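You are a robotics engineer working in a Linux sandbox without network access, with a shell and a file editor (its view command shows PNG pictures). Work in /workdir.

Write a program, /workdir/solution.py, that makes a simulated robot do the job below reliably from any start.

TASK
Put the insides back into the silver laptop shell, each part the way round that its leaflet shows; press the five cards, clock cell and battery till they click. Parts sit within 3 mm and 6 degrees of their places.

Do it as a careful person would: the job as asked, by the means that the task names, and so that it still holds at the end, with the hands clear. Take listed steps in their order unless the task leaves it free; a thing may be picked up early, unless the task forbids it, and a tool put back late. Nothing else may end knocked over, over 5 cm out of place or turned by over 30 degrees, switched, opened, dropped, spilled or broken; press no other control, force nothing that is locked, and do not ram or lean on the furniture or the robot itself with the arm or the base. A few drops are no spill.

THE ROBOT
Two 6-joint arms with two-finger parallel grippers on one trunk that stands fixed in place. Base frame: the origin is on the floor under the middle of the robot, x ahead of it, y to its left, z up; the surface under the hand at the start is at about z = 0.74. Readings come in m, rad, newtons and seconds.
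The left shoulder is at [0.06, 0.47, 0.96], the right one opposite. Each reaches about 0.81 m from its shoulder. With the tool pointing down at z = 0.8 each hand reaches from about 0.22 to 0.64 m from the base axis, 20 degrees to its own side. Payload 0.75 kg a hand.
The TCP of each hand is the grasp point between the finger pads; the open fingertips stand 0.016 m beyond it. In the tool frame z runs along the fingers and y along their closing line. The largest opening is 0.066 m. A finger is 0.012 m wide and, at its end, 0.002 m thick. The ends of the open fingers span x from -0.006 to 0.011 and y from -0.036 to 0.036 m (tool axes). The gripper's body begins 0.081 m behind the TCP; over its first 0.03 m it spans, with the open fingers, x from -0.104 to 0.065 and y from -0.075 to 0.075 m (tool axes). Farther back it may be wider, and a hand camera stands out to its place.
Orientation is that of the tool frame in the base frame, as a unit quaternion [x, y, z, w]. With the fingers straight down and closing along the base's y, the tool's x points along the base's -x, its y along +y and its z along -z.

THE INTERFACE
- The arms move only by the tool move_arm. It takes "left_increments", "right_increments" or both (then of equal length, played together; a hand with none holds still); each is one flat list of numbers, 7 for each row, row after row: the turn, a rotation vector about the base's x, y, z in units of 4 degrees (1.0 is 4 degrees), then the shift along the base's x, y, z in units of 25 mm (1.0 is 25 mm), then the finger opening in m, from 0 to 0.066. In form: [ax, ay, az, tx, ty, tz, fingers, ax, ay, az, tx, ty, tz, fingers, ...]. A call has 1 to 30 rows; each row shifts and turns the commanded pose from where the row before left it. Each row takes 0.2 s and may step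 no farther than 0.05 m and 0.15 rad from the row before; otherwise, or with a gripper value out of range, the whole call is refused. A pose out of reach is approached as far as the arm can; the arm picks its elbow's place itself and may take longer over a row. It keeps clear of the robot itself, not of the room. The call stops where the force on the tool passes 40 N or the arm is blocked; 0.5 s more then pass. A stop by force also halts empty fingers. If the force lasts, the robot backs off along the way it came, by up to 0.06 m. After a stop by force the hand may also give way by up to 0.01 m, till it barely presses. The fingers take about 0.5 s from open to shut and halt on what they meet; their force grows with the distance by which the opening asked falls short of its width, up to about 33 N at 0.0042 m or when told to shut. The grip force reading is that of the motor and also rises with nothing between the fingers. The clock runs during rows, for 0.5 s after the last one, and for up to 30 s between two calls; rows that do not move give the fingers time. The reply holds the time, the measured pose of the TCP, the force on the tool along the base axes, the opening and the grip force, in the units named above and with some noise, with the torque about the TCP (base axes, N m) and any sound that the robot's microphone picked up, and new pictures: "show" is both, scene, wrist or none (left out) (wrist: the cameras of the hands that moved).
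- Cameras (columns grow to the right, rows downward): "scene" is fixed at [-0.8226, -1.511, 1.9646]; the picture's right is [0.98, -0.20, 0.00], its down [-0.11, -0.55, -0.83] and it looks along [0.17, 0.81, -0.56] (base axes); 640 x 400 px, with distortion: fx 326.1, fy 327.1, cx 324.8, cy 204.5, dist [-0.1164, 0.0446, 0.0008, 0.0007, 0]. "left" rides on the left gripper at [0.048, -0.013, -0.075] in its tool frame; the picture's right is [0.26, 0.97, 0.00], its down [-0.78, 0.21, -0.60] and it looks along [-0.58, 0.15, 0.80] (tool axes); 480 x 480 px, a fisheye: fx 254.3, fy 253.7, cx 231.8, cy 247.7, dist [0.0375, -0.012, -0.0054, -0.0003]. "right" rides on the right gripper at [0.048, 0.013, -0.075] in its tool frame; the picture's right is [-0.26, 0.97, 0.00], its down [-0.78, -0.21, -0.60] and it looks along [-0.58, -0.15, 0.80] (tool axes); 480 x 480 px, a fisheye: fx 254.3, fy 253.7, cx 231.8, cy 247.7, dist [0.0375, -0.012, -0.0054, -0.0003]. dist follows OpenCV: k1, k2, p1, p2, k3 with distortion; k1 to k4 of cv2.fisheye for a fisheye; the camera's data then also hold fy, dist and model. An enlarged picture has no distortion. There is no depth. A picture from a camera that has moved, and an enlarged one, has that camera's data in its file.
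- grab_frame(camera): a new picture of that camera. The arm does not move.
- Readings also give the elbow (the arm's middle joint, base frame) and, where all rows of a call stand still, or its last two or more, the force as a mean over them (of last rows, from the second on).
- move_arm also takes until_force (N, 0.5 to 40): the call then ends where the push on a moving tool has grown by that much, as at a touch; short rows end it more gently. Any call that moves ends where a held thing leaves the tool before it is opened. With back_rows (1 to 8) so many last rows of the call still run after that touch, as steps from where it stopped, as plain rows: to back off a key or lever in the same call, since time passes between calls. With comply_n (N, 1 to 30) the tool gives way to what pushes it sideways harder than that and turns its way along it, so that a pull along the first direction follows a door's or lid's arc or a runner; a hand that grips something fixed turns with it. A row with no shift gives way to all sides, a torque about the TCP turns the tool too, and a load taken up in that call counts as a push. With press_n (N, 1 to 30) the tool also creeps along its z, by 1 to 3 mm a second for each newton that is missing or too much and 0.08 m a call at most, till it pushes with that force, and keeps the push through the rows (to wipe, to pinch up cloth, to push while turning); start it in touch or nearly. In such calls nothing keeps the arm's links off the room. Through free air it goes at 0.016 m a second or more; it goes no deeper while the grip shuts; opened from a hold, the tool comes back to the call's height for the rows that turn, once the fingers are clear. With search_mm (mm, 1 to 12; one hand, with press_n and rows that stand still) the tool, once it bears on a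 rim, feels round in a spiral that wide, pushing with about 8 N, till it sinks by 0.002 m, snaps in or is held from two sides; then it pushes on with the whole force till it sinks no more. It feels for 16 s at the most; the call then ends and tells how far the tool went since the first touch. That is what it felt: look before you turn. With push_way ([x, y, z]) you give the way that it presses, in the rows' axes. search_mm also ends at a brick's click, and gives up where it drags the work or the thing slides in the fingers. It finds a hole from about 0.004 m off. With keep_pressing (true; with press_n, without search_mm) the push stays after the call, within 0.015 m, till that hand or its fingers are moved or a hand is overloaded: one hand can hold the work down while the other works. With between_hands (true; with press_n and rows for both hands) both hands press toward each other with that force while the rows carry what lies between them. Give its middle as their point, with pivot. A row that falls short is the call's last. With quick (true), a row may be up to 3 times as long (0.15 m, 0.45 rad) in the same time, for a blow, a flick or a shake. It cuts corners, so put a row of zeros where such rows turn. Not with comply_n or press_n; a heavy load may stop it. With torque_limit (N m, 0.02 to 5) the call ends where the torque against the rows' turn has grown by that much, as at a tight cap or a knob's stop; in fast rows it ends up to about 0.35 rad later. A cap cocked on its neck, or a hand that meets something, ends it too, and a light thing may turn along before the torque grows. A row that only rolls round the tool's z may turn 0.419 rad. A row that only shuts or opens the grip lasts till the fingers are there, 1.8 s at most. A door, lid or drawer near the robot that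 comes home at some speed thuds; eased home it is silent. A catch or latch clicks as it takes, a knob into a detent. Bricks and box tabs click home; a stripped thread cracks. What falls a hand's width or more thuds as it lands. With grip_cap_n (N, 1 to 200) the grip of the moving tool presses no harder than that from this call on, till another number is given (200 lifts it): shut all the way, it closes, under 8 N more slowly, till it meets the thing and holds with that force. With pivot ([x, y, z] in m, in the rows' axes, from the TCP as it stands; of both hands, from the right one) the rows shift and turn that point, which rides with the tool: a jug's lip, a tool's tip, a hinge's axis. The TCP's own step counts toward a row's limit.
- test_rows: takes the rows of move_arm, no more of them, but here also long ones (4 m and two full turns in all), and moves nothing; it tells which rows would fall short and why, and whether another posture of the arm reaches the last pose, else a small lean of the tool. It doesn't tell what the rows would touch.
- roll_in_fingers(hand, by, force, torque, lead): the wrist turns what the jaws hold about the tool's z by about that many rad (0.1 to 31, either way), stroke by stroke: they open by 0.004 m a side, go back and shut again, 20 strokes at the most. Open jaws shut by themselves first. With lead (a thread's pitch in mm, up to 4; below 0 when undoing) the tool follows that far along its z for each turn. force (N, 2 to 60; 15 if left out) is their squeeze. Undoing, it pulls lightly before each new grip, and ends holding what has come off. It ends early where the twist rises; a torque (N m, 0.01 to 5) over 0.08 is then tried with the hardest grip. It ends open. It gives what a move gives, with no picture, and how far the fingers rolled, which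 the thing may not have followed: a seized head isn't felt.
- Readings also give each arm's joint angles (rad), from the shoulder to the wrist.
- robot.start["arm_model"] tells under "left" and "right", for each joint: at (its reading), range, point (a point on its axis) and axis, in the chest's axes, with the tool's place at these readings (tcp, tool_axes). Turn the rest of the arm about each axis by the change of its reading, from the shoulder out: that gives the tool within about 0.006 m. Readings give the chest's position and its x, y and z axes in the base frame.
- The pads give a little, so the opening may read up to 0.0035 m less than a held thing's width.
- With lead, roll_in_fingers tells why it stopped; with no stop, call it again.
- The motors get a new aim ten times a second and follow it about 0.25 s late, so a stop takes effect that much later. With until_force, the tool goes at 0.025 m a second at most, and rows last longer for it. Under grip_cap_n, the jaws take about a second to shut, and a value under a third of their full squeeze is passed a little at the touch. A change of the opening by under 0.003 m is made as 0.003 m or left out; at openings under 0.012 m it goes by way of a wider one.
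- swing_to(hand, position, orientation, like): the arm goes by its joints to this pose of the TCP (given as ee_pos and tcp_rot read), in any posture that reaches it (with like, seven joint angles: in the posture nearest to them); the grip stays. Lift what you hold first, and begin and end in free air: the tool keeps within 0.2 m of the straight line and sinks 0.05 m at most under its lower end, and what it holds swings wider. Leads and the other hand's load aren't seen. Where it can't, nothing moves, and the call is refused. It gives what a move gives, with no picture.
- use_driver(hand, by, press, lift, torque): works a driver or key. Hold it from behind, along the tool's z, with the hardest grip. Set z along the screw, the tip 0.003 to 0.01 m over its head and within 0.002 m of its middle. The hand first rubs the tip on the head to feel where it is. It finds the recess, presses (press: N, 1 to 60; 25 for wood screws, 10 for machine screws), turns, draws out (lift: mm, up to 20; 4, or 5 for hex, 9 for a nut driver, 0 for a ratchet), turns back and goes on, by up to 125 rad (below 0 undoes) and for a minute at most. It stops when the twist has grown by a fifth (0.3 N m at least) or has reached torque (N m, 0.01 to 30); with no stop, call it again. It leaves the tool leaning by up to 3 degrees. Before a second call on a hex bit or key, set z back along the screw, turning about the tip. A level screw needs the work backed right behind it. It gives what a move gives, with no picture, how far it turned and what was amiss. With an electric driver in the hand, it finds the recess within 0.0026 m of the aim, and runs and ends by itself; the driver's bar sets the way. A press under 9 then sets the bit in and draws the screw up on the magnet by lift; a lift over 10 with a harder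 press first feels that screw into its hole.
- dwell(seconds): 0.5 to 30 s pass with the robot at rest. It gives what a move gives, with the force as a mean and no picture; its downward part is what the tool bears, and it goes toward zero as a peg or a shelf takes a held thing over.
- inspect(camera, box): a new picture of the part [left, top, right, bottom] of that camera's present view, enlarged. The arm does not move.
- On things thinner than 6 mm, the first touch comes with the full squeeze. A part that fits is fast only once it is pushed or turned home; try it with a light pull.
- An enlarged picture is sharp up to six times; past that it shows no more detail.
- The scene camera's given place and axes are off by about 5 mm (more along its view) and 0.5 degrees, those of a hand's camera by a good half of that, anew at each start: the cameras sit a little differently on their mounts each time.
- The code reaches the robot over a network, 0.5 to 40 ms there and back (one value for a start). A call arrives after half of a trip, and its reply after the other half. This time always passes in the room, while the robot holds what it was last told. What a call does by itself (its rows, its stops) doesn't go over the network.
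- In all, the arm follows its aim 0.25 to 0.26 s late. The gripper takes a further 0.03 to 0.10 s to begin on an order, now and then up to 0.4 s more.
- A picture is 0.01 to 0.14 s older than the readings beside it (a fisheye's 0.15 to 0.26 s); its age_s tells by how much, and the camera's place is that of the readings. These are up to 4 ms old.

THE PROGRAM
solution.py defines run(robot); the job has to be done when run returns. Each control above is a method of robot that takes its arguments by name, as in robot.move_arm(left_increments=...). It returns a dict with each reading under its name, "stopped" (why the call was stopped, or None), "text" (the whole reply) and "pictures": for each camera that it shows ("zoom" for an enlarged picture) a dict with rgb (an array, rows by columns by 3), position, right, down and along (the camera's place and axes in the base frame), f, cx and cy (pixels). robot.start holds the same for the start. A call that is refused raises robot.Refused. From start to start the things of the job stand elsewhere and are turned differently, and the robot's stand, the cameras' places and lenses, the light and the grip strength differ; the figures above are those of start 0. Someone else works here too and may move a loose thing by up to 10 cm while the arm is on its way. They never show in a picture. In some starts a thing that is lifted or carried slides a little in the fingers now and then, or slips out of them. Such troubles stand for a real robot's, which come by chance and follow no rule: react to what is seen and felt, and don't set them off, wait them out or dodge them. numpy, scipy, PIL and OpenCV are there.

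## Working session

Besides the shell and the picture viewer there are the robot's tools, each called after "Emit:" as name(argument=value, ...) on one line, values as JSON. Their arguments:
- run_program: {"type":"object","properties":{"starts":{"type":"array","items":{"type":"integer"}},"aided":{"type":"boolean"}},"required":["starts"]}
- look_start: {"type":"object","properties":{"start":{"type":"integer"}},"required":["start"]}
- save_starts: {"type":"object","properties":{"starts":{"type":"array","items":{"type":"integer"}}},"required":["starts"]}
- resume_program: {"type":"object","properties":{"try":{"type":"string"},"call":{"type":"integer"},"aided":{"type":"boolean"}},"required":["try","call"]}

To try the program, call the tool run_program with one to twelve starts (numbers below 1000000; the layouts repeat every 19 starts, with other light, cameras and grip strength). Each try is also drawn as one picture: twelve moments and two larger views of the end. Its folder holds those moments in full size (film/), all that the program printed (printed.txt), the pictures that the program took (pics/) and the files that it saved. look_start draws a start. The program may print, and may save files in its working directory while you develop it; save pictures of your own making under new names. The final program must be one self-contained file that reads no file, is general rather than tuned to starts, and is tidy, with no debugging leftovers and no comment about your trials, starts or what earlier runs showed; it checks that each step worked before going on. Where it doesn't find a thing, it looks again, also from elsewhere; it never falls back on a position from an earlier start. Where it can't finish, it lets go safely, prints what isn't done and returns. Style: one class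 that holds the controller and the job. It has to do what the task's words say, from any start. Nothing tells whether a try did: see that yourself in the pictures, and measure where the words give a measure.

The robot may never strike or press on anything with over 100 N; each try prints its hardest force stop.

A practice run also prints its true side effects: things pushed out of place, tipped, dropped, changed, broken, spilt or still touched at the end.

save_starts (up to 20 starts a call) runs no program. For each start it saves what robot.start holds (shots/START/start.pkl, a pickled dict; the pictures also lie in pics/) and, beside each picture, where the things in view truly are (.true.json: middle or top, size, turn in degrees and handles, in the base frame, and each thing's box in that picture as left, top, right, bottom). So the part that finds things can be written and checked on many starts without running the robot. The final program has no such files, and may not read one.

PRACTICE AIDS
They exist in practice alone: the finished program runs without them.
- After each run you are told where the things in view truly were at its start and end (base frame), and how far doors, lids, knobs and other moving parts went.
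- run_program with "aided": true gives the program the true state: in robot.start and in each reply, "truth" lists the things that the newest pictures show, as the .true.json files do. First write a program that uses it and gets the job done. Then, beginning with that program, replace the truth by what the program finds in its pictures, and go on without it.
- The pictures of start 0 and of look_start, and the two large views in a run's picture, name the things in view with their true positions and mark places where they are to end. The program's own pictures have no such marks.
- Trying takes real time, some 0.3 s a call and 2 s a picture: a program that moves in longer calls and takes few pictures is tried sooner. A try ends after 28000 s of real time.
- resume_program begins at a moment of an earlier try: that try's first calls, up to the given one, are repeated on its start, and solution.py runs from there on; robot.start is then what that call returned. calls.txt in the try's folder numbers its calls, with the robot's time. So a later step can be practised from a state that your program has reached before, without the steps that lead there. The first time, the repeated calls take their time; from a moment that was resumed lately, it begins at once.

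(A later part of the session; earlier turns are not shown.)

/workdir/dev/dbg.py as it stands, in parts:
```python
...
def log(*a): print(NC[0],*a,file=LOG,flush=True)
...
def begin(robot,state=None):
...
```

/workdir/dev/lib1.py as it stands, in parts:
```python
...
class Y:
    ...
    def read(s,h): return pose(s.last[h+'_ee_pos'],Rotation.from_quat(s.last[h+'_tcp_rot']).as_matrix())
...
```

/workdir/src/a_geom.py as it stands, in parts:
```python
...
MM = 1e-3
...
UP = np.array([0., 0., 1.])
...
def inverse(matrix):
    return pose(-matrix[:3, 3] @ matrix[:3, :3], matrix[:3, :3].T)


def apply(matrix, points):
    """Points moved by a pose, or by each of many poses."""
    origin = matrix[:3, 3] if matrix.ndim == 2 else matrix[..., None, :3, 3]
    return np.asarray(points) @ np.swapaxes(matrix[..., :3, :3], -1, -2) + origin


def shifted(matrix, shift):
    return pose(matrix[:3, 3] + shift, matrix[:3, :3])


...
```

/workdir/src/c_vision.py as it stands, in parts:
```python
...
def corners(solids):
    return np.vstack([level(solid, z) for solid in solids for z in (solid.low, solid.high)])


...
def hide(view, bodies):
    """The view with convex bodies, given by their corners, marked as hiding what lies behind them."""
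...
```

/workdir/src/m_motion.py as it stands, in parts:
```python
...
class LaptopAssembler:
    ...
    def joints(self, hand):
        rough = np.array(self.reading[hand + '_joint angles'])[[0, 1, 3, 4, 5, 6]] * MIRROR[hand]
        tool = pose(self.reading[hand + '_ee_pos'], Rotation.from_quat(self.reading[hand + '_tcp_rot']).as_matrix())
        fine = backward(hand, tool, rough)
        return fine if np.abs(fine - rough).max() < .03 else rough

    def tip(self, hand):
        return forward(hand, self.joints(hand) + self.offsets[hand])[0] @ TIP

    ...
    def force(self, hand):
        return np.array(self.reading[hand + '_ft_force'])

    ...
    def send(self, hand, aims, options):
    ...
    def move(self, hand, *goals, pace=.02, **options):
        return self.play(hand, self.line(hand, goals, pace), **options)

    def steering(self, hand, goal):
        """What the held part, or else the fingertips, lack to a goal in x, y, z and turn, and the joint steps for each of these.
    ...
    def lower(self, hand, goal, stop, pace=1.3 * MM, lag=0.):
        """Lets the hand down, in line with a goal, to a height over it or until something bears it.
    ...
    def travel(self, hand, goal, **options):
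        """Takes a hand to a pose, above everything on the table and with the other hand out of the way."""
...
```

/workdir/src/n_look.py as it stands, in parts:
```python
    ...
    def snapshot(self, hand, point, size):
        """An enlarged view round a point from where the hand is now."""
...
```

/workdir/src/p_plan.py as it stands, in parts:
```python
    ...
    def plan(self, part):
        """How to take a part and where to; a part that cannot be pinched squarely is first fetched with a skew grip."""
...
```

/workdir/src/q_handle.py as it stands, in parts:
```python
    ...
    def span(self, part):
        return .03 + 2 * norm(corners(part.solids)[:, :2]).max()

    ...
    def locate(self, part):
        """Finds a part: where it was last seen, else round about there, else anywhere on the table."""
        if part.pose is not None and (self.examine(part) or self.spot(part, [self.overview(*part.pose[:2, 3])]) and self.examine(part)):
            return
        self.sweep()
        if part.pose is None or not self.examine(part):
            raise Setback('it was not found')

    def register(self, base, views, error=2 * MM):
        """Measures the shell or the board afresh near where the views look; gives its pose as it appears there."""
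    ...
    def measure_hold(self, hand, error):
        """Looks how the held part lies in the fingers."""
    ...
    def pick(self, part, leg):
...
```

```bash
cd /workdir && cat src/q_handle.py; cat dev/dbg.py dev/t15.py dev/t20.py dev/mk.sh dev/sf.py; cat dev/lib2.py
```

```text
    # Taking parts and putting them down.

    def middle(self, part, place=None):
        return apply(part.pose if place is None else place, UP * part.solids[0].high)

    def span(self, part):
        return .03 + 2 * norm(corners(part.solids)[:, :2]).max()

    def examine(self, part):
        """Takes a close look at a part where it is thought to be; tells whether it is there."""
        view = self.look(self.middle(part), self.span(part))
        found = self.recognise(part.kind, part.pose, self.masked([view], part), .005)
        if found.quality > .55:
            self.update(part, found.pose)
        return found.quality > .55

    def update(self, thing, place):
        """Notes a new pose of a thing, and of the parts that it holds."""
        change = place @ inverse(thing.pose)
        for part in [part for part in self.parts if part.base is thing and self.seated(part, 4 * MM)]:
            self.update(part, change @ part.pose)
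        thing.pose = place

    def locate(self, part):
        """Finds a part: where it was last seen, else round about there, else anywhere on the table."""
        if part.pose is not None and (self.examine(part) or self.spot(part, [self.overview(*part.pose[:2, 3])]) and self.examine(part)):
            return
        self.sweep()
        if part.pose is None or not self.examine(part):
            raise Setback('it was not found')

    def register(self, base, views, error=2 * MM):
        """Measures the shell or the board afresh near where the views look; gives its pose as it appears there."""
        focus = pose(apply(inverse(base.pose), views[0].point) * (1, 1, 0))
        solids = [SimpleNamespace(**{**vars(solid), 'outline': solid.outline - focus[:2, 3]}) for solid in base.solids]
        found = fit(solids, base.pose @ focus, self.masked(views, base), [error, error, .0015, .006, .006, 6 * error], 2 * error)
        if found.quality < .5 or found.count < 25:
            raise Setback('the %s is not where it was' % base.kind)
        change = inverse(base.pose @ focus) @ found.pose
        self.update(base, base.pose @ focus @ flat(*change[:2, 3], 0, yaw_of(change)) @ inverse(focus))
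        return found.pose @ inverse(focus)

    def pinch(self, hand, part):
        self.play(hand, [], opening=0, wait=1, grip_cap_n=HANDLING[part.kind].squeeze)
        return self.reading[hand + '_finger_gap']

    def measure_hold(self, hand, error):
        """Looks how the held part lies in the fingers."""
        hold, tip = self.held[hand], self.tip(hand)
        view = self.snapshot(hand, self.middle(hold.part, tip @ hold.place), self.span(hold.part))
        found = fit(hold.part.solids, tip @ hold.place, [view], [error] * 3 + [.08, .08, .08 if hold.part.kind != 'cell' else .001], 2 * error)
        if found.quality < .45:
            raise Setback('it is not in the fingers as it should be')
        hold.place = inverse(tip) @ found.pose

    def pick(self, part, leg):
        hand = leg.hand
        gaps = np.minimum(leg.width + MM * np.array([14, 10, 7, 5, 3.5]), WIDEST)
        rooms = clearance(apply(part.pose @ leg.tip, np.array([gripper(gap) for gap in gaps])) + UP * 2 * MM, self.things(part), 1.5 * MM)
        opening = max(gaps[rooms.argmax()], .012)
        depth = min(corners(part.solids)[:, 2].max() - leg.tip[2, 3], .014)
        self.travel(hand, shifted(part.pose @ leg.tip, UP * (depth + .014)), opening=opening, wait=1)
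        view = self.snapshot(hand, self.middle(part), self.span(part))
        found = fit(part.solids, part.pose, self.masked([view], part), [.003, .003, .002, .02, .02, .04 if part.kind != 'cell' else .001])
        if found.quality < .5:
            raise Setback('it has moved')
        self.update(part, found.pose)
        goal = part.pose @ leg.tip
        self.move(hand, shifted(goal, UP * max(depth + .002, .006)), pace=.004)
        self.lower(hand, goal, 0, max(2 * MM, depth / 4))
        gap = self.pinch(hand, part)
        if not leg.width - .008 < gap < leg.width + .005 or gap < .002:
            self.release(hand, opening)
            raise Setback('the fingers missed it')
        place = inverse(self.tip(hand)) @ part.pose
        place[1, 3] = inverse(leg.tip)[1, 3]
        self.held[hand] = SimpleNamespace(part=part, place=place, width=min(leg.width, gap + .0035))
        self.move(hand, shifted(goal, UP * .02), pace=.005)
        self.measure_hold(hand, .003)

    def release(self, hand, opening=None):
        """Opens the fingers a little and draws them up."""
        hold, self.held[hand] = self.held[hand], None
        if hold:
            hold.part.pose = self.tip(hand) @ hold.place
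        self.play(hand, [], opening=opening or max(hold.width + .0035, .012), wait=2, grip_cap_n=200)
        tip = self.tip(hand)
        self.move(hand, shifted(tip, UP * .006), pace=.002)
        self.move(hand, self.raised(hand, self.tip(hand), tip[2, 3] + .03), pace=.01)

    def put_down(self, hand, place):
        self.travel(hand, shifted(place @ inverse(self.held[hand].place), UP * .012))
        self.move(hand, shifted(place @ inverse(self.held[hand].place), UP * .004), pace=.004)
        self.lower(hand, place, -.01)
        self.release(hand)

    def insert(self, hand, home):
        """Brings the held part over its place, lines the two up by sight and feels it in."""
        hold = self.held[hand]
        part, handling = hold.part, HANDLING[hold.part.kind]
        target = part.base.pose @ home
        self.travel(hand, shifted(target @ inverse(hold.place), UP * .026), wait=1)
        self.measure_hold(hand, .002)
        view = self.snapshot(hand, target[:3, 3], self.span(part) + .04)
        view = hide(view, [apply(self.tip(hand) @ hold.place, corners([solid])) for solid in part.solids])
        goal = self.register(part.base, [view]) @ home
        self.move(hand, shifted(goal @ inverse(hold.place), UP * (handling.rim + 4.5 * MM)), pace=.005)
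        height, lag = self.lower(hand, goal, -.004)
        depth, top, spot = handling.rim - handling.drop, height, np.zeros(4)
        for count in range(1, 40):
            if height < handling.drop + .3 * depth or height < top - .7 * depth:
                break
            before, radius = spot, MM * (.25 + .3 * np.sqrt(count % 13) * (1 + count // 13 * .3))
            spot = radius * np.array([np.cos(2.4 * count), np.sin(2.4 * count), 0, .7 * np.sin(count) / self.span(part)])
            self.hop(hand, goal, (spot - before + .5 * (before + self.steering(hand, goal)[0])) * (1, 1, 0, 1), lag)
            reached = -self.steering(hand, goal)[0][2]
            lag = 1.6 * MM + reached - height
            height, lag = self.lower(hand, goal, -.004) if reached < height - .6 * MM else (reached, lag)
            top = max(top, height)
        self.release(hand)

    def inspect(self, part):
        """Looks at a part and at what it sits on; tells whether it is in its place."""
        view = self.look(self.middle(part), self.span(part) + .03)
        local = self.register(part.base, [view])
        found = fit(part.solids, part.pose, self.masked([view], part), [.003, .003, .003, .08, .08, .08 if part.kind != 'cell' else .001], .005)
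        if found.quality < .5:
            return False
        self.update(part, part.base.pose @ inverse(local) @ found.pose)
        return self.seated(part)

    def fetch(self, part):
        """One leg of a part's way: takes it and puts it in its place or, failing that, somewhere better."""
        self.locate(part)
        leg = self.plan(part)
        self.pick(part, leg)
        hold = self.held[leg.hand]
        options = ways(part.kind, [inverse(hold.place)], [hold.width], [0])
        leg = self.route(part, options, np.where(np.array(HANDS) == leg.hand, 0, np.inf)[:, None])
        if not np.isfinite(leg.cost):
            self.put_down(leg.hand, part.pose)
        elif leg.relay is not None:
            self.put_down(leg.hand, leg.relay)
        else:
            self.insert(leg.hand, leg.home)
            return self.inspect(part)

    def press(self, part):
        """Presses a part down with the shut fingers, harder and harder, until it clicks."""
        options = [part.pose @ pose(UP * corners(part.solids)[:, 2].max(), tool_axes(heading * DEG, lean * DEG))
                   for heading in range(0, 360, 30) for lean in range(-18, 49, 6)]
        tips = np.array([shifted(tip, UP * abs(tip[2, 0]) * 5 * MM) for tip in options])
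        free = clearance(apply(tips, gripper(0)), self.things(part)) > 2 * MM
        costs = np.array([self.strain(hand, tips) + 4 * tips[:, 2, 0] ** 2 + np.where(free, 0, np.inf) for hand in HANDS])
        if not np.isfinite(costs).any():
            raise Setback('it cannot be reached to press it')
        hand, tip = HANDS[costs.argmin() // len(tips)], tips[costs.argmin() % len(tips)]
        self.travel(hand, shifted(tip, UP * .02), opening=0, grip_cap_n=10)
        self.move(hand, shifted(tip, UP * .005), pace=.005)
        self.lower(hand, tip, -.004, 2 * MM)
        q, clicks = self.joints(hand), self.clicks
        for force in (8, 13, 18, 24, 30):
            if self.clicks > clicks or self.play(hand, [self.solve(hand, shifted(self.tip(hand), -UP * MM), q)] * 2, -UP * force, free=False):
                break
        part.clicked = self.clicks > clicks
        self.move(hand, shifted(self.tip(hand), UP * .02), pace=.005)
        return part.clicked

import pickle,time,os,sys,traceback
np.set_printoptions(precision=1,suppress=True,linewidth=220)
LOG=open('log.txt','w');VIEWS=[];NC=[0]
def log(*a): print(NC[0],*a,file=LOG,flush=True)
def pack(v):
    d=dict(vars(v));d.pop('plan',0);d['image']=(np.clip(np.exp(v.image[...,:3])-14+.5,0,255).astype(np.uint8),v.image[...,3]>.5);return d
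class Spy:
    def __init__(s,r): s.r=r;s.start=r.start;s.Refused=r.Refused;s.truth=[]
    def __getattr__(s,k):
        def f(**kw):
            NC[0]+=1;o=getattr(s.r,k)(**kw);s.truth=o.get('truth') or s.truth
            if o.get('stopped'): log('   STOPPED',o['stopped'])
            for l in o['text'].split('\n'):
                if 'click' in l or 'thud' in l or 'sound' in l.lower(): log('   SOUND',l[:200])
            return o
        return f
def d6(d): return '[%.1f %.1f %.1f | %.1f %.1f %.1f]'%(*d[:3]*1e3,*d[3:]/DEG)
_fit=fit;QUIET=[0]
def fit(solids,guess,views,doubt,error=4*MM):
    f=_fit(solids,guess,views,doubt,error)
    if not QUIET[0]:
        k=([k for k,s in SHAPES.items() if len(s)==len(solids) and s[0].high==solids[0].high and np.allclose(np.ptp(s[0].outline,axis=0),np.ptp(solids[0].outline,axis=0))]+['?'])[0]
        log('     fit',k,'q%.2f n%d'%(f.quality,f.count),d6(difference(inverse(guess)@f.pose,np.eye(4))))
        pickle.dump((NC[0],k,[pack(v) for v in views],solids,guess,f.pose,doubt,error),open('fit%04d_%d.pkl'%(NC[0],len(VIEWS)),'wb'));VIEWS.append(0)
    return f
def trace(a,name,show=None,quiet=False):
    f=getattr(a,name)
    def g(*x,**k):
        log(' >',name,*[getattr(v,'kind',v) for v in x if isinstance(v,str) or hasattr(v,'kind')]) if not show else 0
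        QUIET[0]+=quiet
        try: r=f(*x,**k)
        except Setback as e: log('  SETBACK in',name,e);raise
        finally: QUIET[0]-=quiet
        if show: log('  ',name,show(r,*x))
        return r
    setattr(a,name,g)
def save(a,tag):
    pickle.dump(({k:v for k,v in vars(a).items() if k not in('robot','reading') and not callable(v)},NC[0]),open('state%04d.pkl'%NC[0],'wb'));log('STATE',tag,'t=%.0f cpu=%.0f'%(a.reading['clock'],time.process_time()))
def begin(robot,state=None):
    spy=Spy(robot)
    if state:
        d,n=pickle.load(open('/workdir/runs/'+state,'rb'));NC[0]=n
        a=LaptopAssembler(SimpleNamespace(start=pickle.load(open('/workdir/shots/0/start.pkl','rb'))));vars(a).update(d);a.robot=spy;a.reading=robot.start
    else: a=LaptopAssembler(spy)
    for n in('calibrate','sweep','spot'): trace(a,n,quiet=True)
    for n in('locate','pick','insert','put_down','release'): trace(a,n)
    trace(a,'route',lambda r,p,*x:'%s c%.1f %s w%.0f tip%s lean%.0f %s'%(p.kind,r.cost,r.hand,r.width*1e3,r.tip[:3,3]*1e3,np.degrees(np.arcsin(r.tip[2,0])),'' if r.relay is None else 'RELAY %s'%(r.relay[:3,3]*1e3)))
    trace(a,'pinch',lambda r,h,p:'gap %.1f F %.1f'%(r*1e3,a.reading[h+'_finger_force']))
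    trace(a,'lower',lambda r,h,g,*x:'h %.1f lag %.1f miss %s F %s'%(r[0]*1e3,r[1]*1e3,a.steering(h,g)[0]*1e3,a.force(h)))
    trace(a,'hop',lambda r,h,g,*x:'miss %s'%(a.steering(h,g)[0]*1e3))
    trace(a,'press',lambda r,p:'%s %s'%(p.kind,r))
    trace(a,'inspect',lambda r,p:'%s %s %s'%(p.kind,r,d6(difference(inverse(p.base.pose@p.home)@p.pose,np.eye(4)))))
    return a
def job(a,parts):
    for p in parts:
        if p.kind in('caddy','drive'): continue
        ok=False
        for k in range(3):
            save(a,p.kind)
            try:
                if a.fetch(p):
                    ok=True
                    if p.kind in CLICKING: ok=a.press(p)
                    break
            except Setback as e:
                log('SETBACK',e)
                for h in HANDS:
                    if a.held[h]: a.put_down(h,a.held[h].part.pose)
        print(p.kind,ok,k,end='; ')
        if not ok and p.kind=='board': break
    save(a,'end')
def run(robot):
    a=begin(robot);a.calibrate();a.sweep();job(a,a.parts)
def run(robot):
    a=begin(robot,'038_start3/state0466.pkl');p=a.parts[6];h='right'
    tip=p.pose@pose((0,.008,.0028),tool_axes(yaw_of(inverse(p.pose)@a.tip(h))+np.pi))
    a.travel(h,shifted(tip,UP*.012),opening=0,grip_cap_n=10);print(a.steering(h,tip)[0]*1e3)
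    for f in(2,8,15,25):
        a.send(h,[a.aim[h]]*10,dict(press_n=f,push_way=[0,0,-1]));print(f,a.steering(h,tip)[0]*1e3,a.force(h),a.reading['text'][:330] if f in(2,25) else a.reading['text'][:60]);a.aim[h]=a.joints(h)
    print({k:v for k,v in a.reading.items() if k not in('truth','text','pictures') and 'left' not in k and 'right' not in k},a.reading['text'][-300:])
    a.move(h,shifted(a.tip(h),UP*.03));a.inspect(p)
    v=a.look(a.middle(p),.09,wish=(0,35));pickle.dump(pack(v),open('v.pkl','wb'))
cd /workdir; cat src/[a-z]_*.py "$@" > solution.py; python3 -m py_compile solution.py && wc -l solution.py
exec(open('dev/sw.py').read())
def unpack(d): rgb,m=d['image'];return SimpleNamespace(**{**d,'image':np.dstack([tones(rgb),m.astype(np.float32)])})
def loadfit(r,n):
    n,_,j=str(n).partition('.');fs=sorted(glob.glob('%s/fit%04d_*.pkl'%(r,int(n))),key=lambda f:int(f.split('_')[-1][:-4]))
    N,k,V,solids,guess,P,doubt,error=pickle.load(open(fs[int(j or 0)],'rb'));return SimpleNamespace(kind=k,views=[unpack(v) for v in V],solids=solids,guess=guess,pose=P,doubt=doubt,error=error)
def lastrun(s=None): return sorted(glob.glob('runs/*_start%s'%(s or '*')))[-1]
if __name__=='__main__':
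    r=sys.argv[1] if '/' in sys.argv[1] else lastrun(sys.argv[1].strip('-'));ims=[];lb=[]
    for n in sys.argv[2:]:
        f=loadfit(r,n.strip('cr'))
        for v in f.views: ims.append(overlay(v,[(f.solids,f.pose)],crop='c' in n,raw='r' in n));lb.append(n+f.kind)
    sheet(ims,cols=min(4,len(ims)),size=400 if len(ims)>3 else 480,labels=lb)
import pickle
np.set_printoptions(precision=1,suppress=True,linewidth=200)
PICS=[]
def start3(robot):
    a=LaptopAssembler(robot)
    a.offsets={'left':np.radians([-0.46,0.37,-0.52,1.56,2.6,0.59])*MIRROR['left'],'right':np.radians([0.72,-0.28,-0.23,-2.5,0.48,2.15])}
    a.opening={h:robot.start[h+'_finger_gap'] for h in HANDS}
    return a
def see(a,h,n,tag=''):
    r=a.robot.grab_frame(camera=h);PICS.append((tag,r['pictures'][h]));pickle.dump(PICS,open('P.pkl','wb'));t=[t for t in r['truth'] if n in t['name']]
    if not t: t=[t for t in a.robot.grab_frame(camera='scene')['truth'] if n in t['name']]
    t=t[0];print(tag,'tip',a.tip(h)[:3,3]*1e3,'F',a.force(h),n,t['centre'],t['yaw'],t['tilt']);return flat(*t['centre'][:2],.74,t['yaw']*DEG)
def stand(a,h,n,F,L,t,gap,pre=4,hc=.004):
    u=F[:3,0];R=tool_axes(yaw_of(F),12*DEG);corner=R@[-.006,0,0]
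    def at(p): return pose(p-corner,R)
    P=apply(F,[-L/2-.008,0,hc])
    a.move(h,at(P+UP*.06),opening=gap,pace=.04);a.settle(h,at(P+UP*.015),.0015);a.settle(h,at(P),.0008)
    G=at(P+u*.018)
    for k in range(5):
        b=a.tip(h)[:3,3];a.move(h,G,pace=.003,push=u*pre,free=False);d=(a.tip(h)[:3,3]-b)@u
        G=shifted(G,u*((a.tip(h)[:3,3]-G[:3,3])@u+.002));print('adv',d*1e3)
        if d<.0012: break
    P=a.tip(h)[:3,3]+corner;hc=P[2]-.74;see(a,h,n,'contact')
    for a0,a1 in((0,8),(8,20),(20,45),(45,70),(70,90)):
        A=np.radians(np.linspace(a0,a1,(a1-a0)//2+1)[1:])
        path=[a.solve(h,at(P+u*(L-L*np.cos(f)-(t-hc)*np.sin(f))+UP*(L*np.sin(f)+hc*np.cos(f)-hc))) for f in A]
        push=[pre*(u*np.cos(f)-UP*np.sin(f))+.6*(u*np.sin(f)+UP*np.cos(f)) for f in A]
        a.play(h,path,push=np.array(push),free=False);see(a,h,n,'arc%d'%a1)
    a.move(h,shifted(a.tip(h),UP*.03),pace=.004);return see(a,h,n,'off')
def stand2(a,h,n,F,L,t,pre=3,hc=.002,roll=12,follow=0,side=1):
    u=F[:3,0];v=F[:3,1]
    def at(p,f=0):
        R=turn(v*(follow*min(f,50*DEG)-roll*DEG))@tool_axes(yaw_of(F)+side*np.pi/2);return pose(p+R[:,1]*np.sign(R[:,1]@u)*.033,R)
    def cp(): T=a.tip(h);return T[:3,3]-T[:3,1]*np.sign(T[:3,1]@u)*.033
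    P=apply(F,[-L/2-.008,0,hc])
    a.move(h,at(P+UP*.06),opening=.066,pace=.04);a.settle(h,at(P+UP*.015),.0015);a.settle(h,at(P),.0008)
    for k in range(8):
        b=cp();G=P+u*((b-P)@u+.003);a.move(h,at(G),pace=.003,push=u*pre*.5,free=False);d=(cp()-b)@u;print('adv %.1f'%(d*1e3),end=' ')
        if d<.0012: break
    P=cp();hc=P[2]-.74;see(a,h,n,'contact');print(P*1e3)
    for a0,a1 in((0,10),(10,20),(20,28),(28,36),(36,46),(46,58),(58,70),(70,80),(80,90)):
        A=np.radians(np.linspace(a0,a1,(a1-a0)//2+1)[1:])
        path=[a.solve(h,at(P+u*(L-L*np.cos(f)-(t-hc)*np.sin(f))+UP*(L*np.sin(f)+hc*np.cos(f)-hc),f)) for f in A]
        push=[pre/max(np.cos(f),.5)*(u*np.cos(f)-UP*np.sin(f))+.6*(u*np.sin(f)+UP*np.cos(f)) for f in A]
        a.play(h,path,push=np.array(push),free=False);see(a,h,n,'arc%d'%a1)
    a.move(h,shifted(a.tip(h),UP*.03),pace=.004);return see(a,h,n,'off')
def camE(robot,h):
    s=robot.start;p=s['pictures'][h]
    return inverse(pose(s[h+'_ee_pos'],Rotation.from_quat(s[h+'_tcp_rot']).as_matrix())@TIP)@pose(p['position'],np.array([p['right'],p['down'],p['along']]).T)
def fish(p,c):
    r=np.hypot(c[0],c[1]);th=np.arctan2(r,c[2]);k=p['dist'];td=th*(1+k[0]*th**2+k[1]*th**4+k[2]*th**6+k[3]*th**8)
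    return np.array([p['cx']+p['f']*td*c[0]/r,p['cy']+p['fy']*td*c[1]/r])
```

View /tmp/a.png

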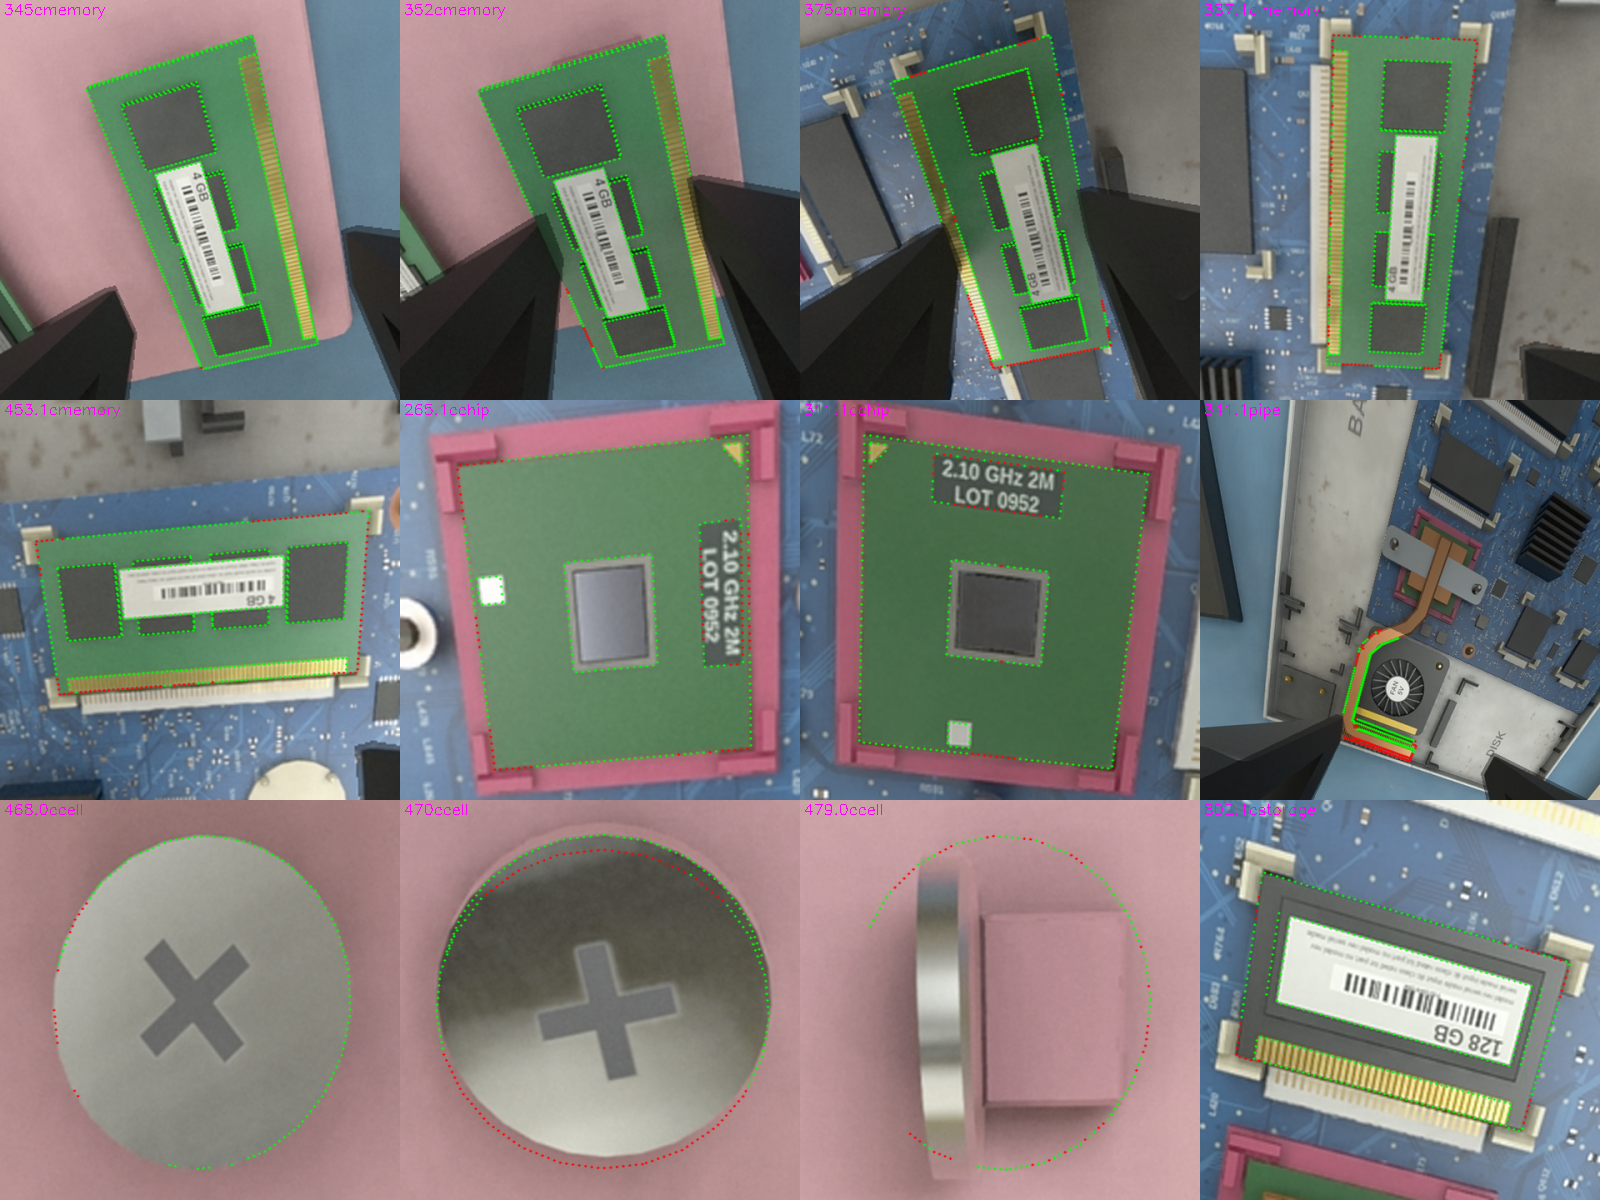

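```bash
cd /workdir && ls runs | tail -8; ls runs/038_start3 | grep -v fit | head -70 | tr '\n' ' '; cat runs/038_start3/printed.txt | head -50; sed -n 1,30p runs/039_start3/printed.txt
```

```text
034_start12
034_start9
035_start9
036_start9
037_start9
038_start3
038_start9
039_start3
calls.txt film film.png log.txt pics printed.txt solution.py state0080.pkl state0113.pkl state0202.pkl state0235.pkl state0265.pkl state0285.pkl state0311.pkl state0341.pkl state0359.pkl state0387.pkl state0406.pkl state0425.pkl state0466.pkl state0477.pkl state0481.pkl state0485.pkl state0547.pkl state0579.pkl state0606.pkl state0665.pkl state0698.pkl state0734.pkl state0774.pkl state0802.pkl state0833.pkl state0862.pkl state0895.pkl state0919.pkl state0969.pkl state0991.pkl state1013.pkl state1046.pkl state1073.pkl state1098.pkl state1121.pkl state1190.pkl state1210.pkl state1242.pkl state1273.pkl blower True 0; jack True 0; board True 0; chip True 2; pipe True 0; memory False 2; memory False 1; cell False 2; modem False 2; radio False 2; storage False 2; port True 0; reader True 0; speaker False 2; speaker True 1; battery False 2; hinge True 0; hinge True 2; [ -1.   -2.2 -15.1   2.7]
2 [-0.9 -1.8  0.9  4.3] [ 0.2 -0.1  2.1] clock: 702.4
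left_ee_pos: [0.3086, 0.4739, 0.9468]
left_tcp_rot: [0.016, 1.0, 0.011, 0.022]
left_ft_force: [-0.1, -0.5, -0.2]
left_mean force: [0.01, -0.07, -0.07]
left_wrist_torque: [0.0, 0.03, -0.01]
left_finger_gap: 0.066
left_finger_force: 0.2
left_joint angles: [0.002, -0.314, 0.0, 2.288, -0.023, 1.126, -0.021]
left_elbow: 
8 [-1.6 -2.5  2.9  2.4] [-1.5 -1.4 10.3] clock: 705.0
left_ee_pos: [0.3086, 0.4739, 0.9468]
left_tcp_
15 [-2.  -3.   3.1  2.3] [-3.  -4.8 15.9] clock: 707.5
left_ee_pos: [0.3086, 0.4739, 0.9468]
left_tcp_
25 [-2.2 -3.   3.2  3.8] [ -7.7 -11.5  27.6] clock: 710.0
left_ee_pos: [0.3086, 0.4739, 0.9468]
left_tcp_rot: [0.016, 1.0, 0.011, 0.022]
left_ft_force: [0.1, -0.1, 0.2]
left_mean force: [0.12, -0.03, -0.22]
left_wrist_torque: [0.03, -0.01, 0.03]
left_finger_gap: 0.066
left_finger_force: 0.0
left_joint angles: [0.002, -0.314, 0.0, 2.288, -0.023, 1.126, -0.021]
left_elbow: [
{'stopped': None, 'clock': 710.0, 'chest position': [-0.0004, -0.0003, 0.96], 'chest axes': [[1.0, 0.0, 0.0004], [0.0, 1.0, 0.0002], [-0.0004, -0.0002, 1.0]]} _force: 0.1
right_joint angles: [1.063, 0.787, 0.0, 1.342, 0.037, 0.997, -0.831]
right_elbow: [0.184, -0.248, 1.1299]
```

View /workdir/start0/pics/000_scene.png

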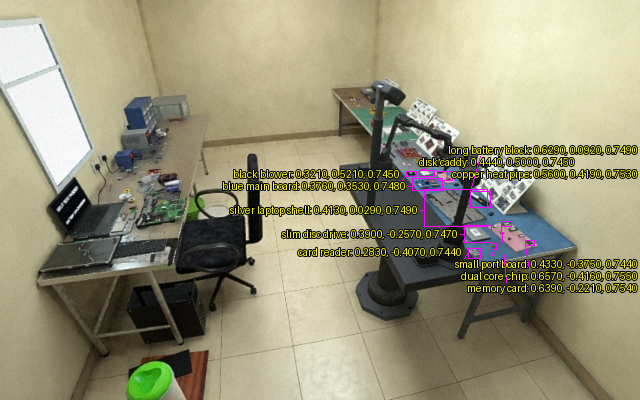

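```bash
cd /workdir && awk '$1>=425 && $1<=485' runs/038_start3/log.txt | cut -c1-170; sed -n '450,468p' runs/038_start3/calls.txt | cut -c1-200; cat runs/039_start3/log.txt | cut -c1-150
```

```text
425 STATE memory t=644 cpu=85
425  > locate memory
427      fit memory q0.98 n634 [0.1 0.4 -0.9 | 0.8 -0.3 -0.1]
427      fit memory q0.43 n311 [-3.5 -0.5 -0.9 | -0.4 0.0 -0.1]
427    route memory c1.7 right w30 tip[ 0.  -0.  -0.7] lean0 
427  > pick memory
429      fit memory q0.97 n710 [-0.2 -0.1 0.1 | 0.4 0.1 -0.1]
433    lower h 0.3 lag 0.3 miss [ 0.1  1.5 -0.3 -3.2] F [-1.6 -1.4  5. ]
434    pinch gap 29.7 F 4.6
436      fit memory q0.90 n605 [0.0 0.3 0.3 | 0.1 -0.3 0.0]
436    route memory c1.0 right w30 tip[-0.  -1.4 -0.8] lean-0 
436  > insert right
439      fit memory q0.89 n605 [-0.3 -0.3 -0.4 | -0.5 0.4 -0.0]
440      fit board q0.89 n229 [0.2 -0.3 -1.1 | 0.1 -0.0 -0.2]
448    lower h 0.5 lag 2.1 miss [ 0.6  0.4 -0.5 -2.4] F [-3.4 -8.9  6.8]
448  > release right
453      fit board q0.82 n249 [0.7 -0.6 -2.7 | -0.0 -0.0 0.0]
453      fit memory q0.86 n428 [-0.1 0.6 -1.1 | 0.1 0.5 0.0]
453    inspect memory True [0.3 -0.0 1.0 | 0.2 0.3 0.2]
460    lower h -2.0 lag 3.3 miss [-0.8 -0.4  2.  -0.6] F [-1.6 -0.5  5.9]
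466    press memory False
466 STATE cell t=695 cpu=86
466  > locate cell
468      fit cell q0.88 n95 [0.3 0.3 2.5 | -0.0 0.0 0.0]
468    route cell c1.4 right w20 tip[-0.5  0.   0.8] lean6 
468  > pick cell
470      fit cell q0.55 n123 [1.0 0.3 -0.2 | -0.1 0.0 -0.0]
473    lower h 2.3 lag 1.9 miss [-0.1  0.9 -2.3  2. ] F [-5.8 -1.6  2.5]
474    pinch gap 2.6 F 6.8
474  > release right
477   SETBACK in pick the fingers missed it
477 SETBACK the fingers missed it
477 STATE cell t=718 cpu=91
477  > locate cell
479      fit cell q0.69 n82 [-0.6 -2.8 2.1 | 0.0 -0.0 -0.0]
479    route cell c1.4 right w20 tip[-0.5  0.   0.8] lean6 
479  > pick cell
481      fit cell q0.21 n34 [2.3 1.7 0.4 | 0.0 0.0 -0.0]
481   SETBACK in pick it has moved
481 SETBACK it has moved
481 STATE cell t=727 cpu=96
481  > locate cell
483      fit cell q0.64 n76 [0.1 0.1 -4.5 | -0.0 0.0 0.0]
483    route cell c1.5 right w20 tip[-0.5  0.   0.8] lean6 
483  > pick cell
485      fit cell q0.11 n16 [-1.1 0.1 -0.4 | -0.0 0.0 0.0]
485   SETBACK in pick it has moved
485 SETBACK it has moved
485 STATE modem t=736 cpu=100
485  > locate modem
450 673.4 s move_arm
451 674.5 s move_arm
452 678.7 s move_arm
453 678.7 s inspect
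454 683.9 s move_arm
455 685.2 s move_arm
456 685.9 s move_arm
457 686.6 s move_arm
458 687.3 s move_arm
459 688.0 s move_arm
460 688.7 s move_arm
461 689.6 s move_arm
462 690.6 s move_arm
463 691.5 s move_arm
464 692.4 s move_arm
465 693.3 s move_arm
466 695.0 s move_arm
467 698.9 s move_arm
468 699.0 s inspect
474      fit board q0.83 n243 [-1.2 1.2 -1.3 | 0.0 0.0 0.1]
474      fit memory q0.85 n403 [-0.4 0.1 -2.3 | -0.7 0.1 -0.1]
474    inspect memory False [-0.1 0.1 0.0 | -0.5 0.4 0.1]
```

```bash
cd /workdir && cat runs/038_start9/log.txt | grep -v "fit " | cut -c1-130 | head -150
```

```text
0  > calibrate
44  > sweep
80  > spot board
80  > spot battery
80  > spot drive
80  > spot pipe
80  > spot caddy
80  > spot hinge
80  > spot hinge
80  > spot blower
80  > spot memory
80  > spot memory
80  > spot reader
80  > spot port
80  > spot chip
80  > spot speaker
80  > spot speaker
80  > spot storage
80  > spot radio
80  > spot jack
80  > spot modem
80  > spot cell
80 STATE blower t=150 cpu=38
80  > locate blower
82    route blower c0.7 left w60 tip[ 0.1 -0.   3.5] lean6 
82  > pick blower
89    lower h -0.1 lag 0.0 miss [ 1.3  0.1  0.1 -4.1] F [ 0.5 -0.4  3.1]
90    pinch gap 59.1 F 18.8
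92    route blower c0.4 left w60 tip[-0.4 -0.1  3.1] lean6 
92  > insert left
98    lower h 15.5 lag 2.2 miss [ -1.6   0.9 -15.5  -3.6] F [-2.2  0.6  2.4]
99    hop miss [  0.6  -1.3 -16.6  -1.6]
100    hop miss [ -1.6   0.3 -18.4  -4.9]
101    hop miss [ -2.8  -0.1 -20.9  -3.9]
102    hop miss [  0.2  -0.2 -23.3   3.7]
103    hop miss [ -1.7   0.9 -25.8   6. ]
104    hop miss [  1.9  -2.1 -26.2   2.5]
105    hop miss [  0.    1.3 -28.8  -3.8]
106    hop miss [ -1.2  -0.2 -31.9  -9.7]
107    hop miss [  1.4  -1.4 -33.1  -3.5]
108    hop miss [ -1.4   2.4 -36.1  -1.5]
109    hop miss [ -1.5  -0.8 -39.3   8.5]
110    hop miss [  3.   -0.8 -38.9   5.1]
111    hop miss [ -1.1   0.1 -40.    0.1]
112    hop miss [ -0.6   0.3 -43.4  -2.8]
113    hop miss [  1.1  -0.2 -44.2  -1.1]
114    hop miss [ -1.4   0.7 -47.4  -0.2]
115    hop miss [  1.2   0.2 -51.    7. ]
116    hop miss [ -0.5   0.5 -54.7   5.2]
117    hop miss [  0.3  -1.9 -57.5  -4.6]
118    hop miss [  0.    1.  -60.8 -10.5]
119    hop miss [ -1.2  -0.6 -62.8  -5.1]
120    hop miss [  0.7  -0.6 -66.4  -0.6]
121    hop miss [ -0.5   1.8 -69.6   7.4]
122    hop miss [ -0.8  -0.9 -72.7   7.4]
123    hop miss [  1.7   0.5 -76.9   3.1]
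124    hop miss [  0.4  -0.5 -79.4  -1.2]
125    hop miss [  0.9  -1.5 -81.3  -2.7]
126    hop miss [ -0.3   1.7 -84.4  -0.3]
127    hop miss [ -0.8  -0.3 -88.2   3.8]
128    hop miss [  2.1  -1.3 -90.2   5.6]
129    hop miss [ -1.7   2.1 -93.    4.8]
130    hop miss [ -0.6  -1.  -96.2  -4.9]
131    hop miss [  1.7   1.  -98.9  -9. ]
132    hop miss [  -1.7   -0.3 -102.5   -6.9]
133    hop miss [   0.7   -0.9 -105.     6.2]
134    hop miss [  -0.8    1.8 -108.1   11.3]
135    hop miss [  -1.6   -1.1 -111.2    9.8]
136    hop miss [   3.7   -0.2 -114.2   -2.4]
137    hop miss [  -0.6   -0.2 -117.5   -6.1]
137  > release left
142    inspect blower False [0.4 1.6 117.2 | -0.5 -0.0 0.3]
142 STATE blower t=264 cpu=39
142  > locate blower
146  > spot blower
146  > sweep
183  > spot board
183  > spot battery
183  > spot drive
183  > spot pipe
183  > spot caddy
183  > spot hinge
183  > spot hinge
183  > spot blower
183  > spot memory
183  > spot memory
183  > spot reader
183  > spot port
183  > spot chip
183  > spot speaker
183  > spot speaker
183  > spot storage
183  > spot radio
183  > spot jack
183  > spot modem
183  > spot cell
183   SETBACK in locate it was not found
183 SETBACK it was not found
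183 STATE blower t=317 cpu=70
183  > locate blower
183  > sweep
219  > spot board
219  > spot battery
219  > spot drive
219  > spot pipe
219  > spot caddy
219  > spot hinge
219  > spot hinge
219  > spot blower
219  > spot memory
219  > spot memory
219  > spot reader
219  > spot port
219  > spot chip
219  > spot speaker
219  > spot speaker
219  > spot storage
219  > spot radio
219  > spot jack
219  > spot modem
219  > spot cell
219   SETBACK in locate it was not found
219 SETBACK it was not found
219 STATE jack t=385 cpu=97
219  > locate jack
221    route jack c0.7 right w12 tip[0.  0.  6.5] lean0 
221  > pick jack
232    lower h 0.0 lag 1.1 miss [-0.5 -0.5 -0.  -0.4] F [-1.7 -2.1  2.7]
233    pinch gap 11.1 F 13.7
235    route jack c3.9 right w12 tip[ 0.  -1.9  4.6] lean0 RELAY [ 440.  -260.   739.6]
235  > put_down right
241    lower h 0.4 lag 2.0 miss [ 1.1 -1.1 -0.4  0.8] F [-5.2 -1.5  6.4]
241  > release right
244 STATE jack t=453 cpu=99
244  > locate jack
246    route jack c0.7 right w12 tip[ 0.  -0.   6.5] lean0 
246  > pick jack
255    lower h -0.6 lag 0.0 miss [0.2 1.5 0.6 4.1] F [-4.6 -2.7  2.6]
256    pinch gap 11.1 F 13.7
258    route jack c1.3 right w12 tip[0.  0.7 4.9] lean0 
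258  > insert right
268    lower h 3.1 lag 2.6 miss [-0.2  0.1 -3.1 -1. ] F [-3.3 -4.1  8. ]
269    hop miss [-0.1 -0.1 -3.2 -5. ]
270    hop miss [-1.2  0.2 -4.5 -9. ]
271    hop miss [-1.7 -1.9 -4.8 -2.9]
272    hop miss [ 0.3 -0.7 -4.4 11. ]
273    hop miss [-0.7  1.4 -4.   9. ]
274    hop miss [-0.2 -1.1 -4.4  7. ]
275    hop miss [ 0.3  2.2 -4.1 -5. ]
276    hop miss [ -2.3  -1.3  -5.1 -16.9]
```

```bash
cd /workdir && nproc && python3 - <<'E'
import re
s=open('dev/dbg.py').read()
s=s.replace("""            for l in o['text'].split('\\n'):
                if 'click' in l or 'thud' in l or 'sound' in l.lower(): log('   SOUND',l[:200])
""","""            for l in o['text'].split('\\n'):
                if l.strip() and not l.startswith(('clock','left_','right_','chest ')) and k not in('inspect','grab_frame'): log('   TEXT',l[:300])
""")
open('dev/dbg.py','w').write(s)
E
cat > dev/t21.py <<'E'
def hover(a,part):
    a.locate(part);leg=a.plan(part);a.pick(part,leg);hand=leg.hand
    hold=a.held[hand];home=part.home
    target = part.base.pose @ home
    a.travel(hand, shifted(target @ inverse(hold.place), UP * .026), wait=1)
    a.measure_hold(hand, .002)
    view = a.snapshot(hand, target[:3, 3], a.span(part) + .04)
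    view = hide(view, [apply(a.tip(hand) @ hold.place, corners([solid])) for solid in part.solids])
    return hand,a.register(part.base, [view]) @ home
def run(robot):
    a=begin(robot,'038_start9/state0080.pkl');p=a.parts[0]
    h,goal=hover(a,p);hold=a.held[h]
    for off in((0,0),(2,0),(0,-2),(-1.5,1.5),(3,2)):
        g=shifted(goal,np.r_[off,0]*MM)
        a.move(h,shifted(g@inverse(hold.place),UP*.026));a.move(h,shifted(g@inverse(hold.place),UP*.015),pace=.004)
        for k in range(3):
            miss,steps=a.steering(h,g);log('align',miss*1e3)
            a.send(h,[a.aim[h]+steps@(miss*(1,1,0,1))],{})
        log('off',off,a.steering(h,goal)[0]*1e3)
        a.send(h,[a.aim[h]]*10,dict(press_n=2,push_way=[0,0,-1]));log('press2',a.steering(h,goal)[0]*1e3,a.force(h),a.reading['clock'])
        a.send(h,[a.aim[h]]*10,dict(press_n=9,search_mm=4,push_way=[0,0,-1]));log('search',a.steering(h,goal)[0]*1e3,a.force(h),a.reading['clock'])
        a.aim[h]=a.joints(h)
        a.move(h,shifted(a.tip(h),UP*.025),pace=.004);log('up',a.steering(h,goal)[0]*1e3)
        a.measure_hold(h,.002)
        view = a.snapshot(h, goal[:3, 3], a.span(p) + .04)
        view = hide(view, [apply(a.tip(h) @ hold.place, corners([solid])) for solid in p.solids]);goal=a.register(p.base,[view])@p.home
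E
bash dev/mk.sh dev/dbg.py dev/t21.py
```

```text
2
1334 solution.py
```

Emit:
resume_program(try="038_start9", call=80)

```text
start 9: the program ran to its end; ended at 284 s after 65 calls; force stops 0; side effects: lap fan is still touched; picture: runs/040_start9/film.png
truly, at the start (base frame, m): silver laptop shell middle [0.421, 0.04, 0.749], turned -89.0 degrees; blue main board middle [0.354, 0.369, 0.748], turned -95.0 degrees; black blower middle [0.329, 0.545, 0.745], turned -86.0 degrees; disk caddy middle [0.444, 0.527, 0.745], turned 101.0 degrees; slim disc drive middle [0.316, -0.251, 0.747], turned 165.0 degrees; card reader middle [0.396, -0.404, 0.744], turned -58.0 degrees; small port board middle [0.292, -0.381, 0.744], turned -64.0 degrees; yellow charging jack middle [0.268, -0.084, 0.747], turned -32.0 degrees; small speaker middle [0.712, 0.35, 0.746], turned 12.0 degrees; left lid hinge middle [0.695, 0.496, 0.766], turned 149.0 degrees; small speaker middle [0.605, -0.086, 0.746], turned -115.0 degrees; right lid hinge middle [0.694, 0.422, 0.766], turned 77.0 degrees; copper heat pipe middle [0.586, 0.324, 0.751], turned -59.0 degrees; dual core chip middle [0.657, -0.421, 0.755], turned -6.0 degrees; long battery block middle [0.628, 0.073, 0.749], turned -88.0 degrees; memory card middle [0.677, -0.226, 0.754], turned -96.0 degrees
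truly, at the end (base frame, m): silver laptop shell middle [0.421, 0.039, 0.749], turned -89.0 degrees; blue main board middle [0.354, 0.369, 0.748], turned -95.0 degrees; black blower middle [0.451, 0.158, 0.782], turned -89.0 degrees; disk caddy middle [0.444, 0.527, 0.745], turned 101.0 degrees; slim disc drive middle [0.316, -0.251, 0.747], turned 165.0 degrees; card reader middle [0.396, -0.404, 0.744], turned -58.0 degrees; small port board middle [0.292, -0.381, 0.744], turned -64.0 degrees; yellow charging jack middle [0.268, -0.084, 0.747], turned -32.0 degrees; small speaker middle [0.712, 0.35, 0.746], turned 12.0 degrees; left lid hinge middle [0.695, 0.496, 0.766], turned 149.0 degrees; right lid hinge middle [0.694, 0.422, 0.766], turned 77.0 degrees; copper heat pipe middle [0.586, 0.324, 0.751], turned -59.0 degrees; dual core chip middle [0.657, -0.421, 0.755], turned -6.0 degrees; long battery block middle [0.628, 0.073, 0.749], turned -88.0 degrees; memory card middle [0.677, -0.226, 0.754], turned -96.0 degrees; memory card middle [0.67, -0.291, 0.754], turned 84.0 degrees
```

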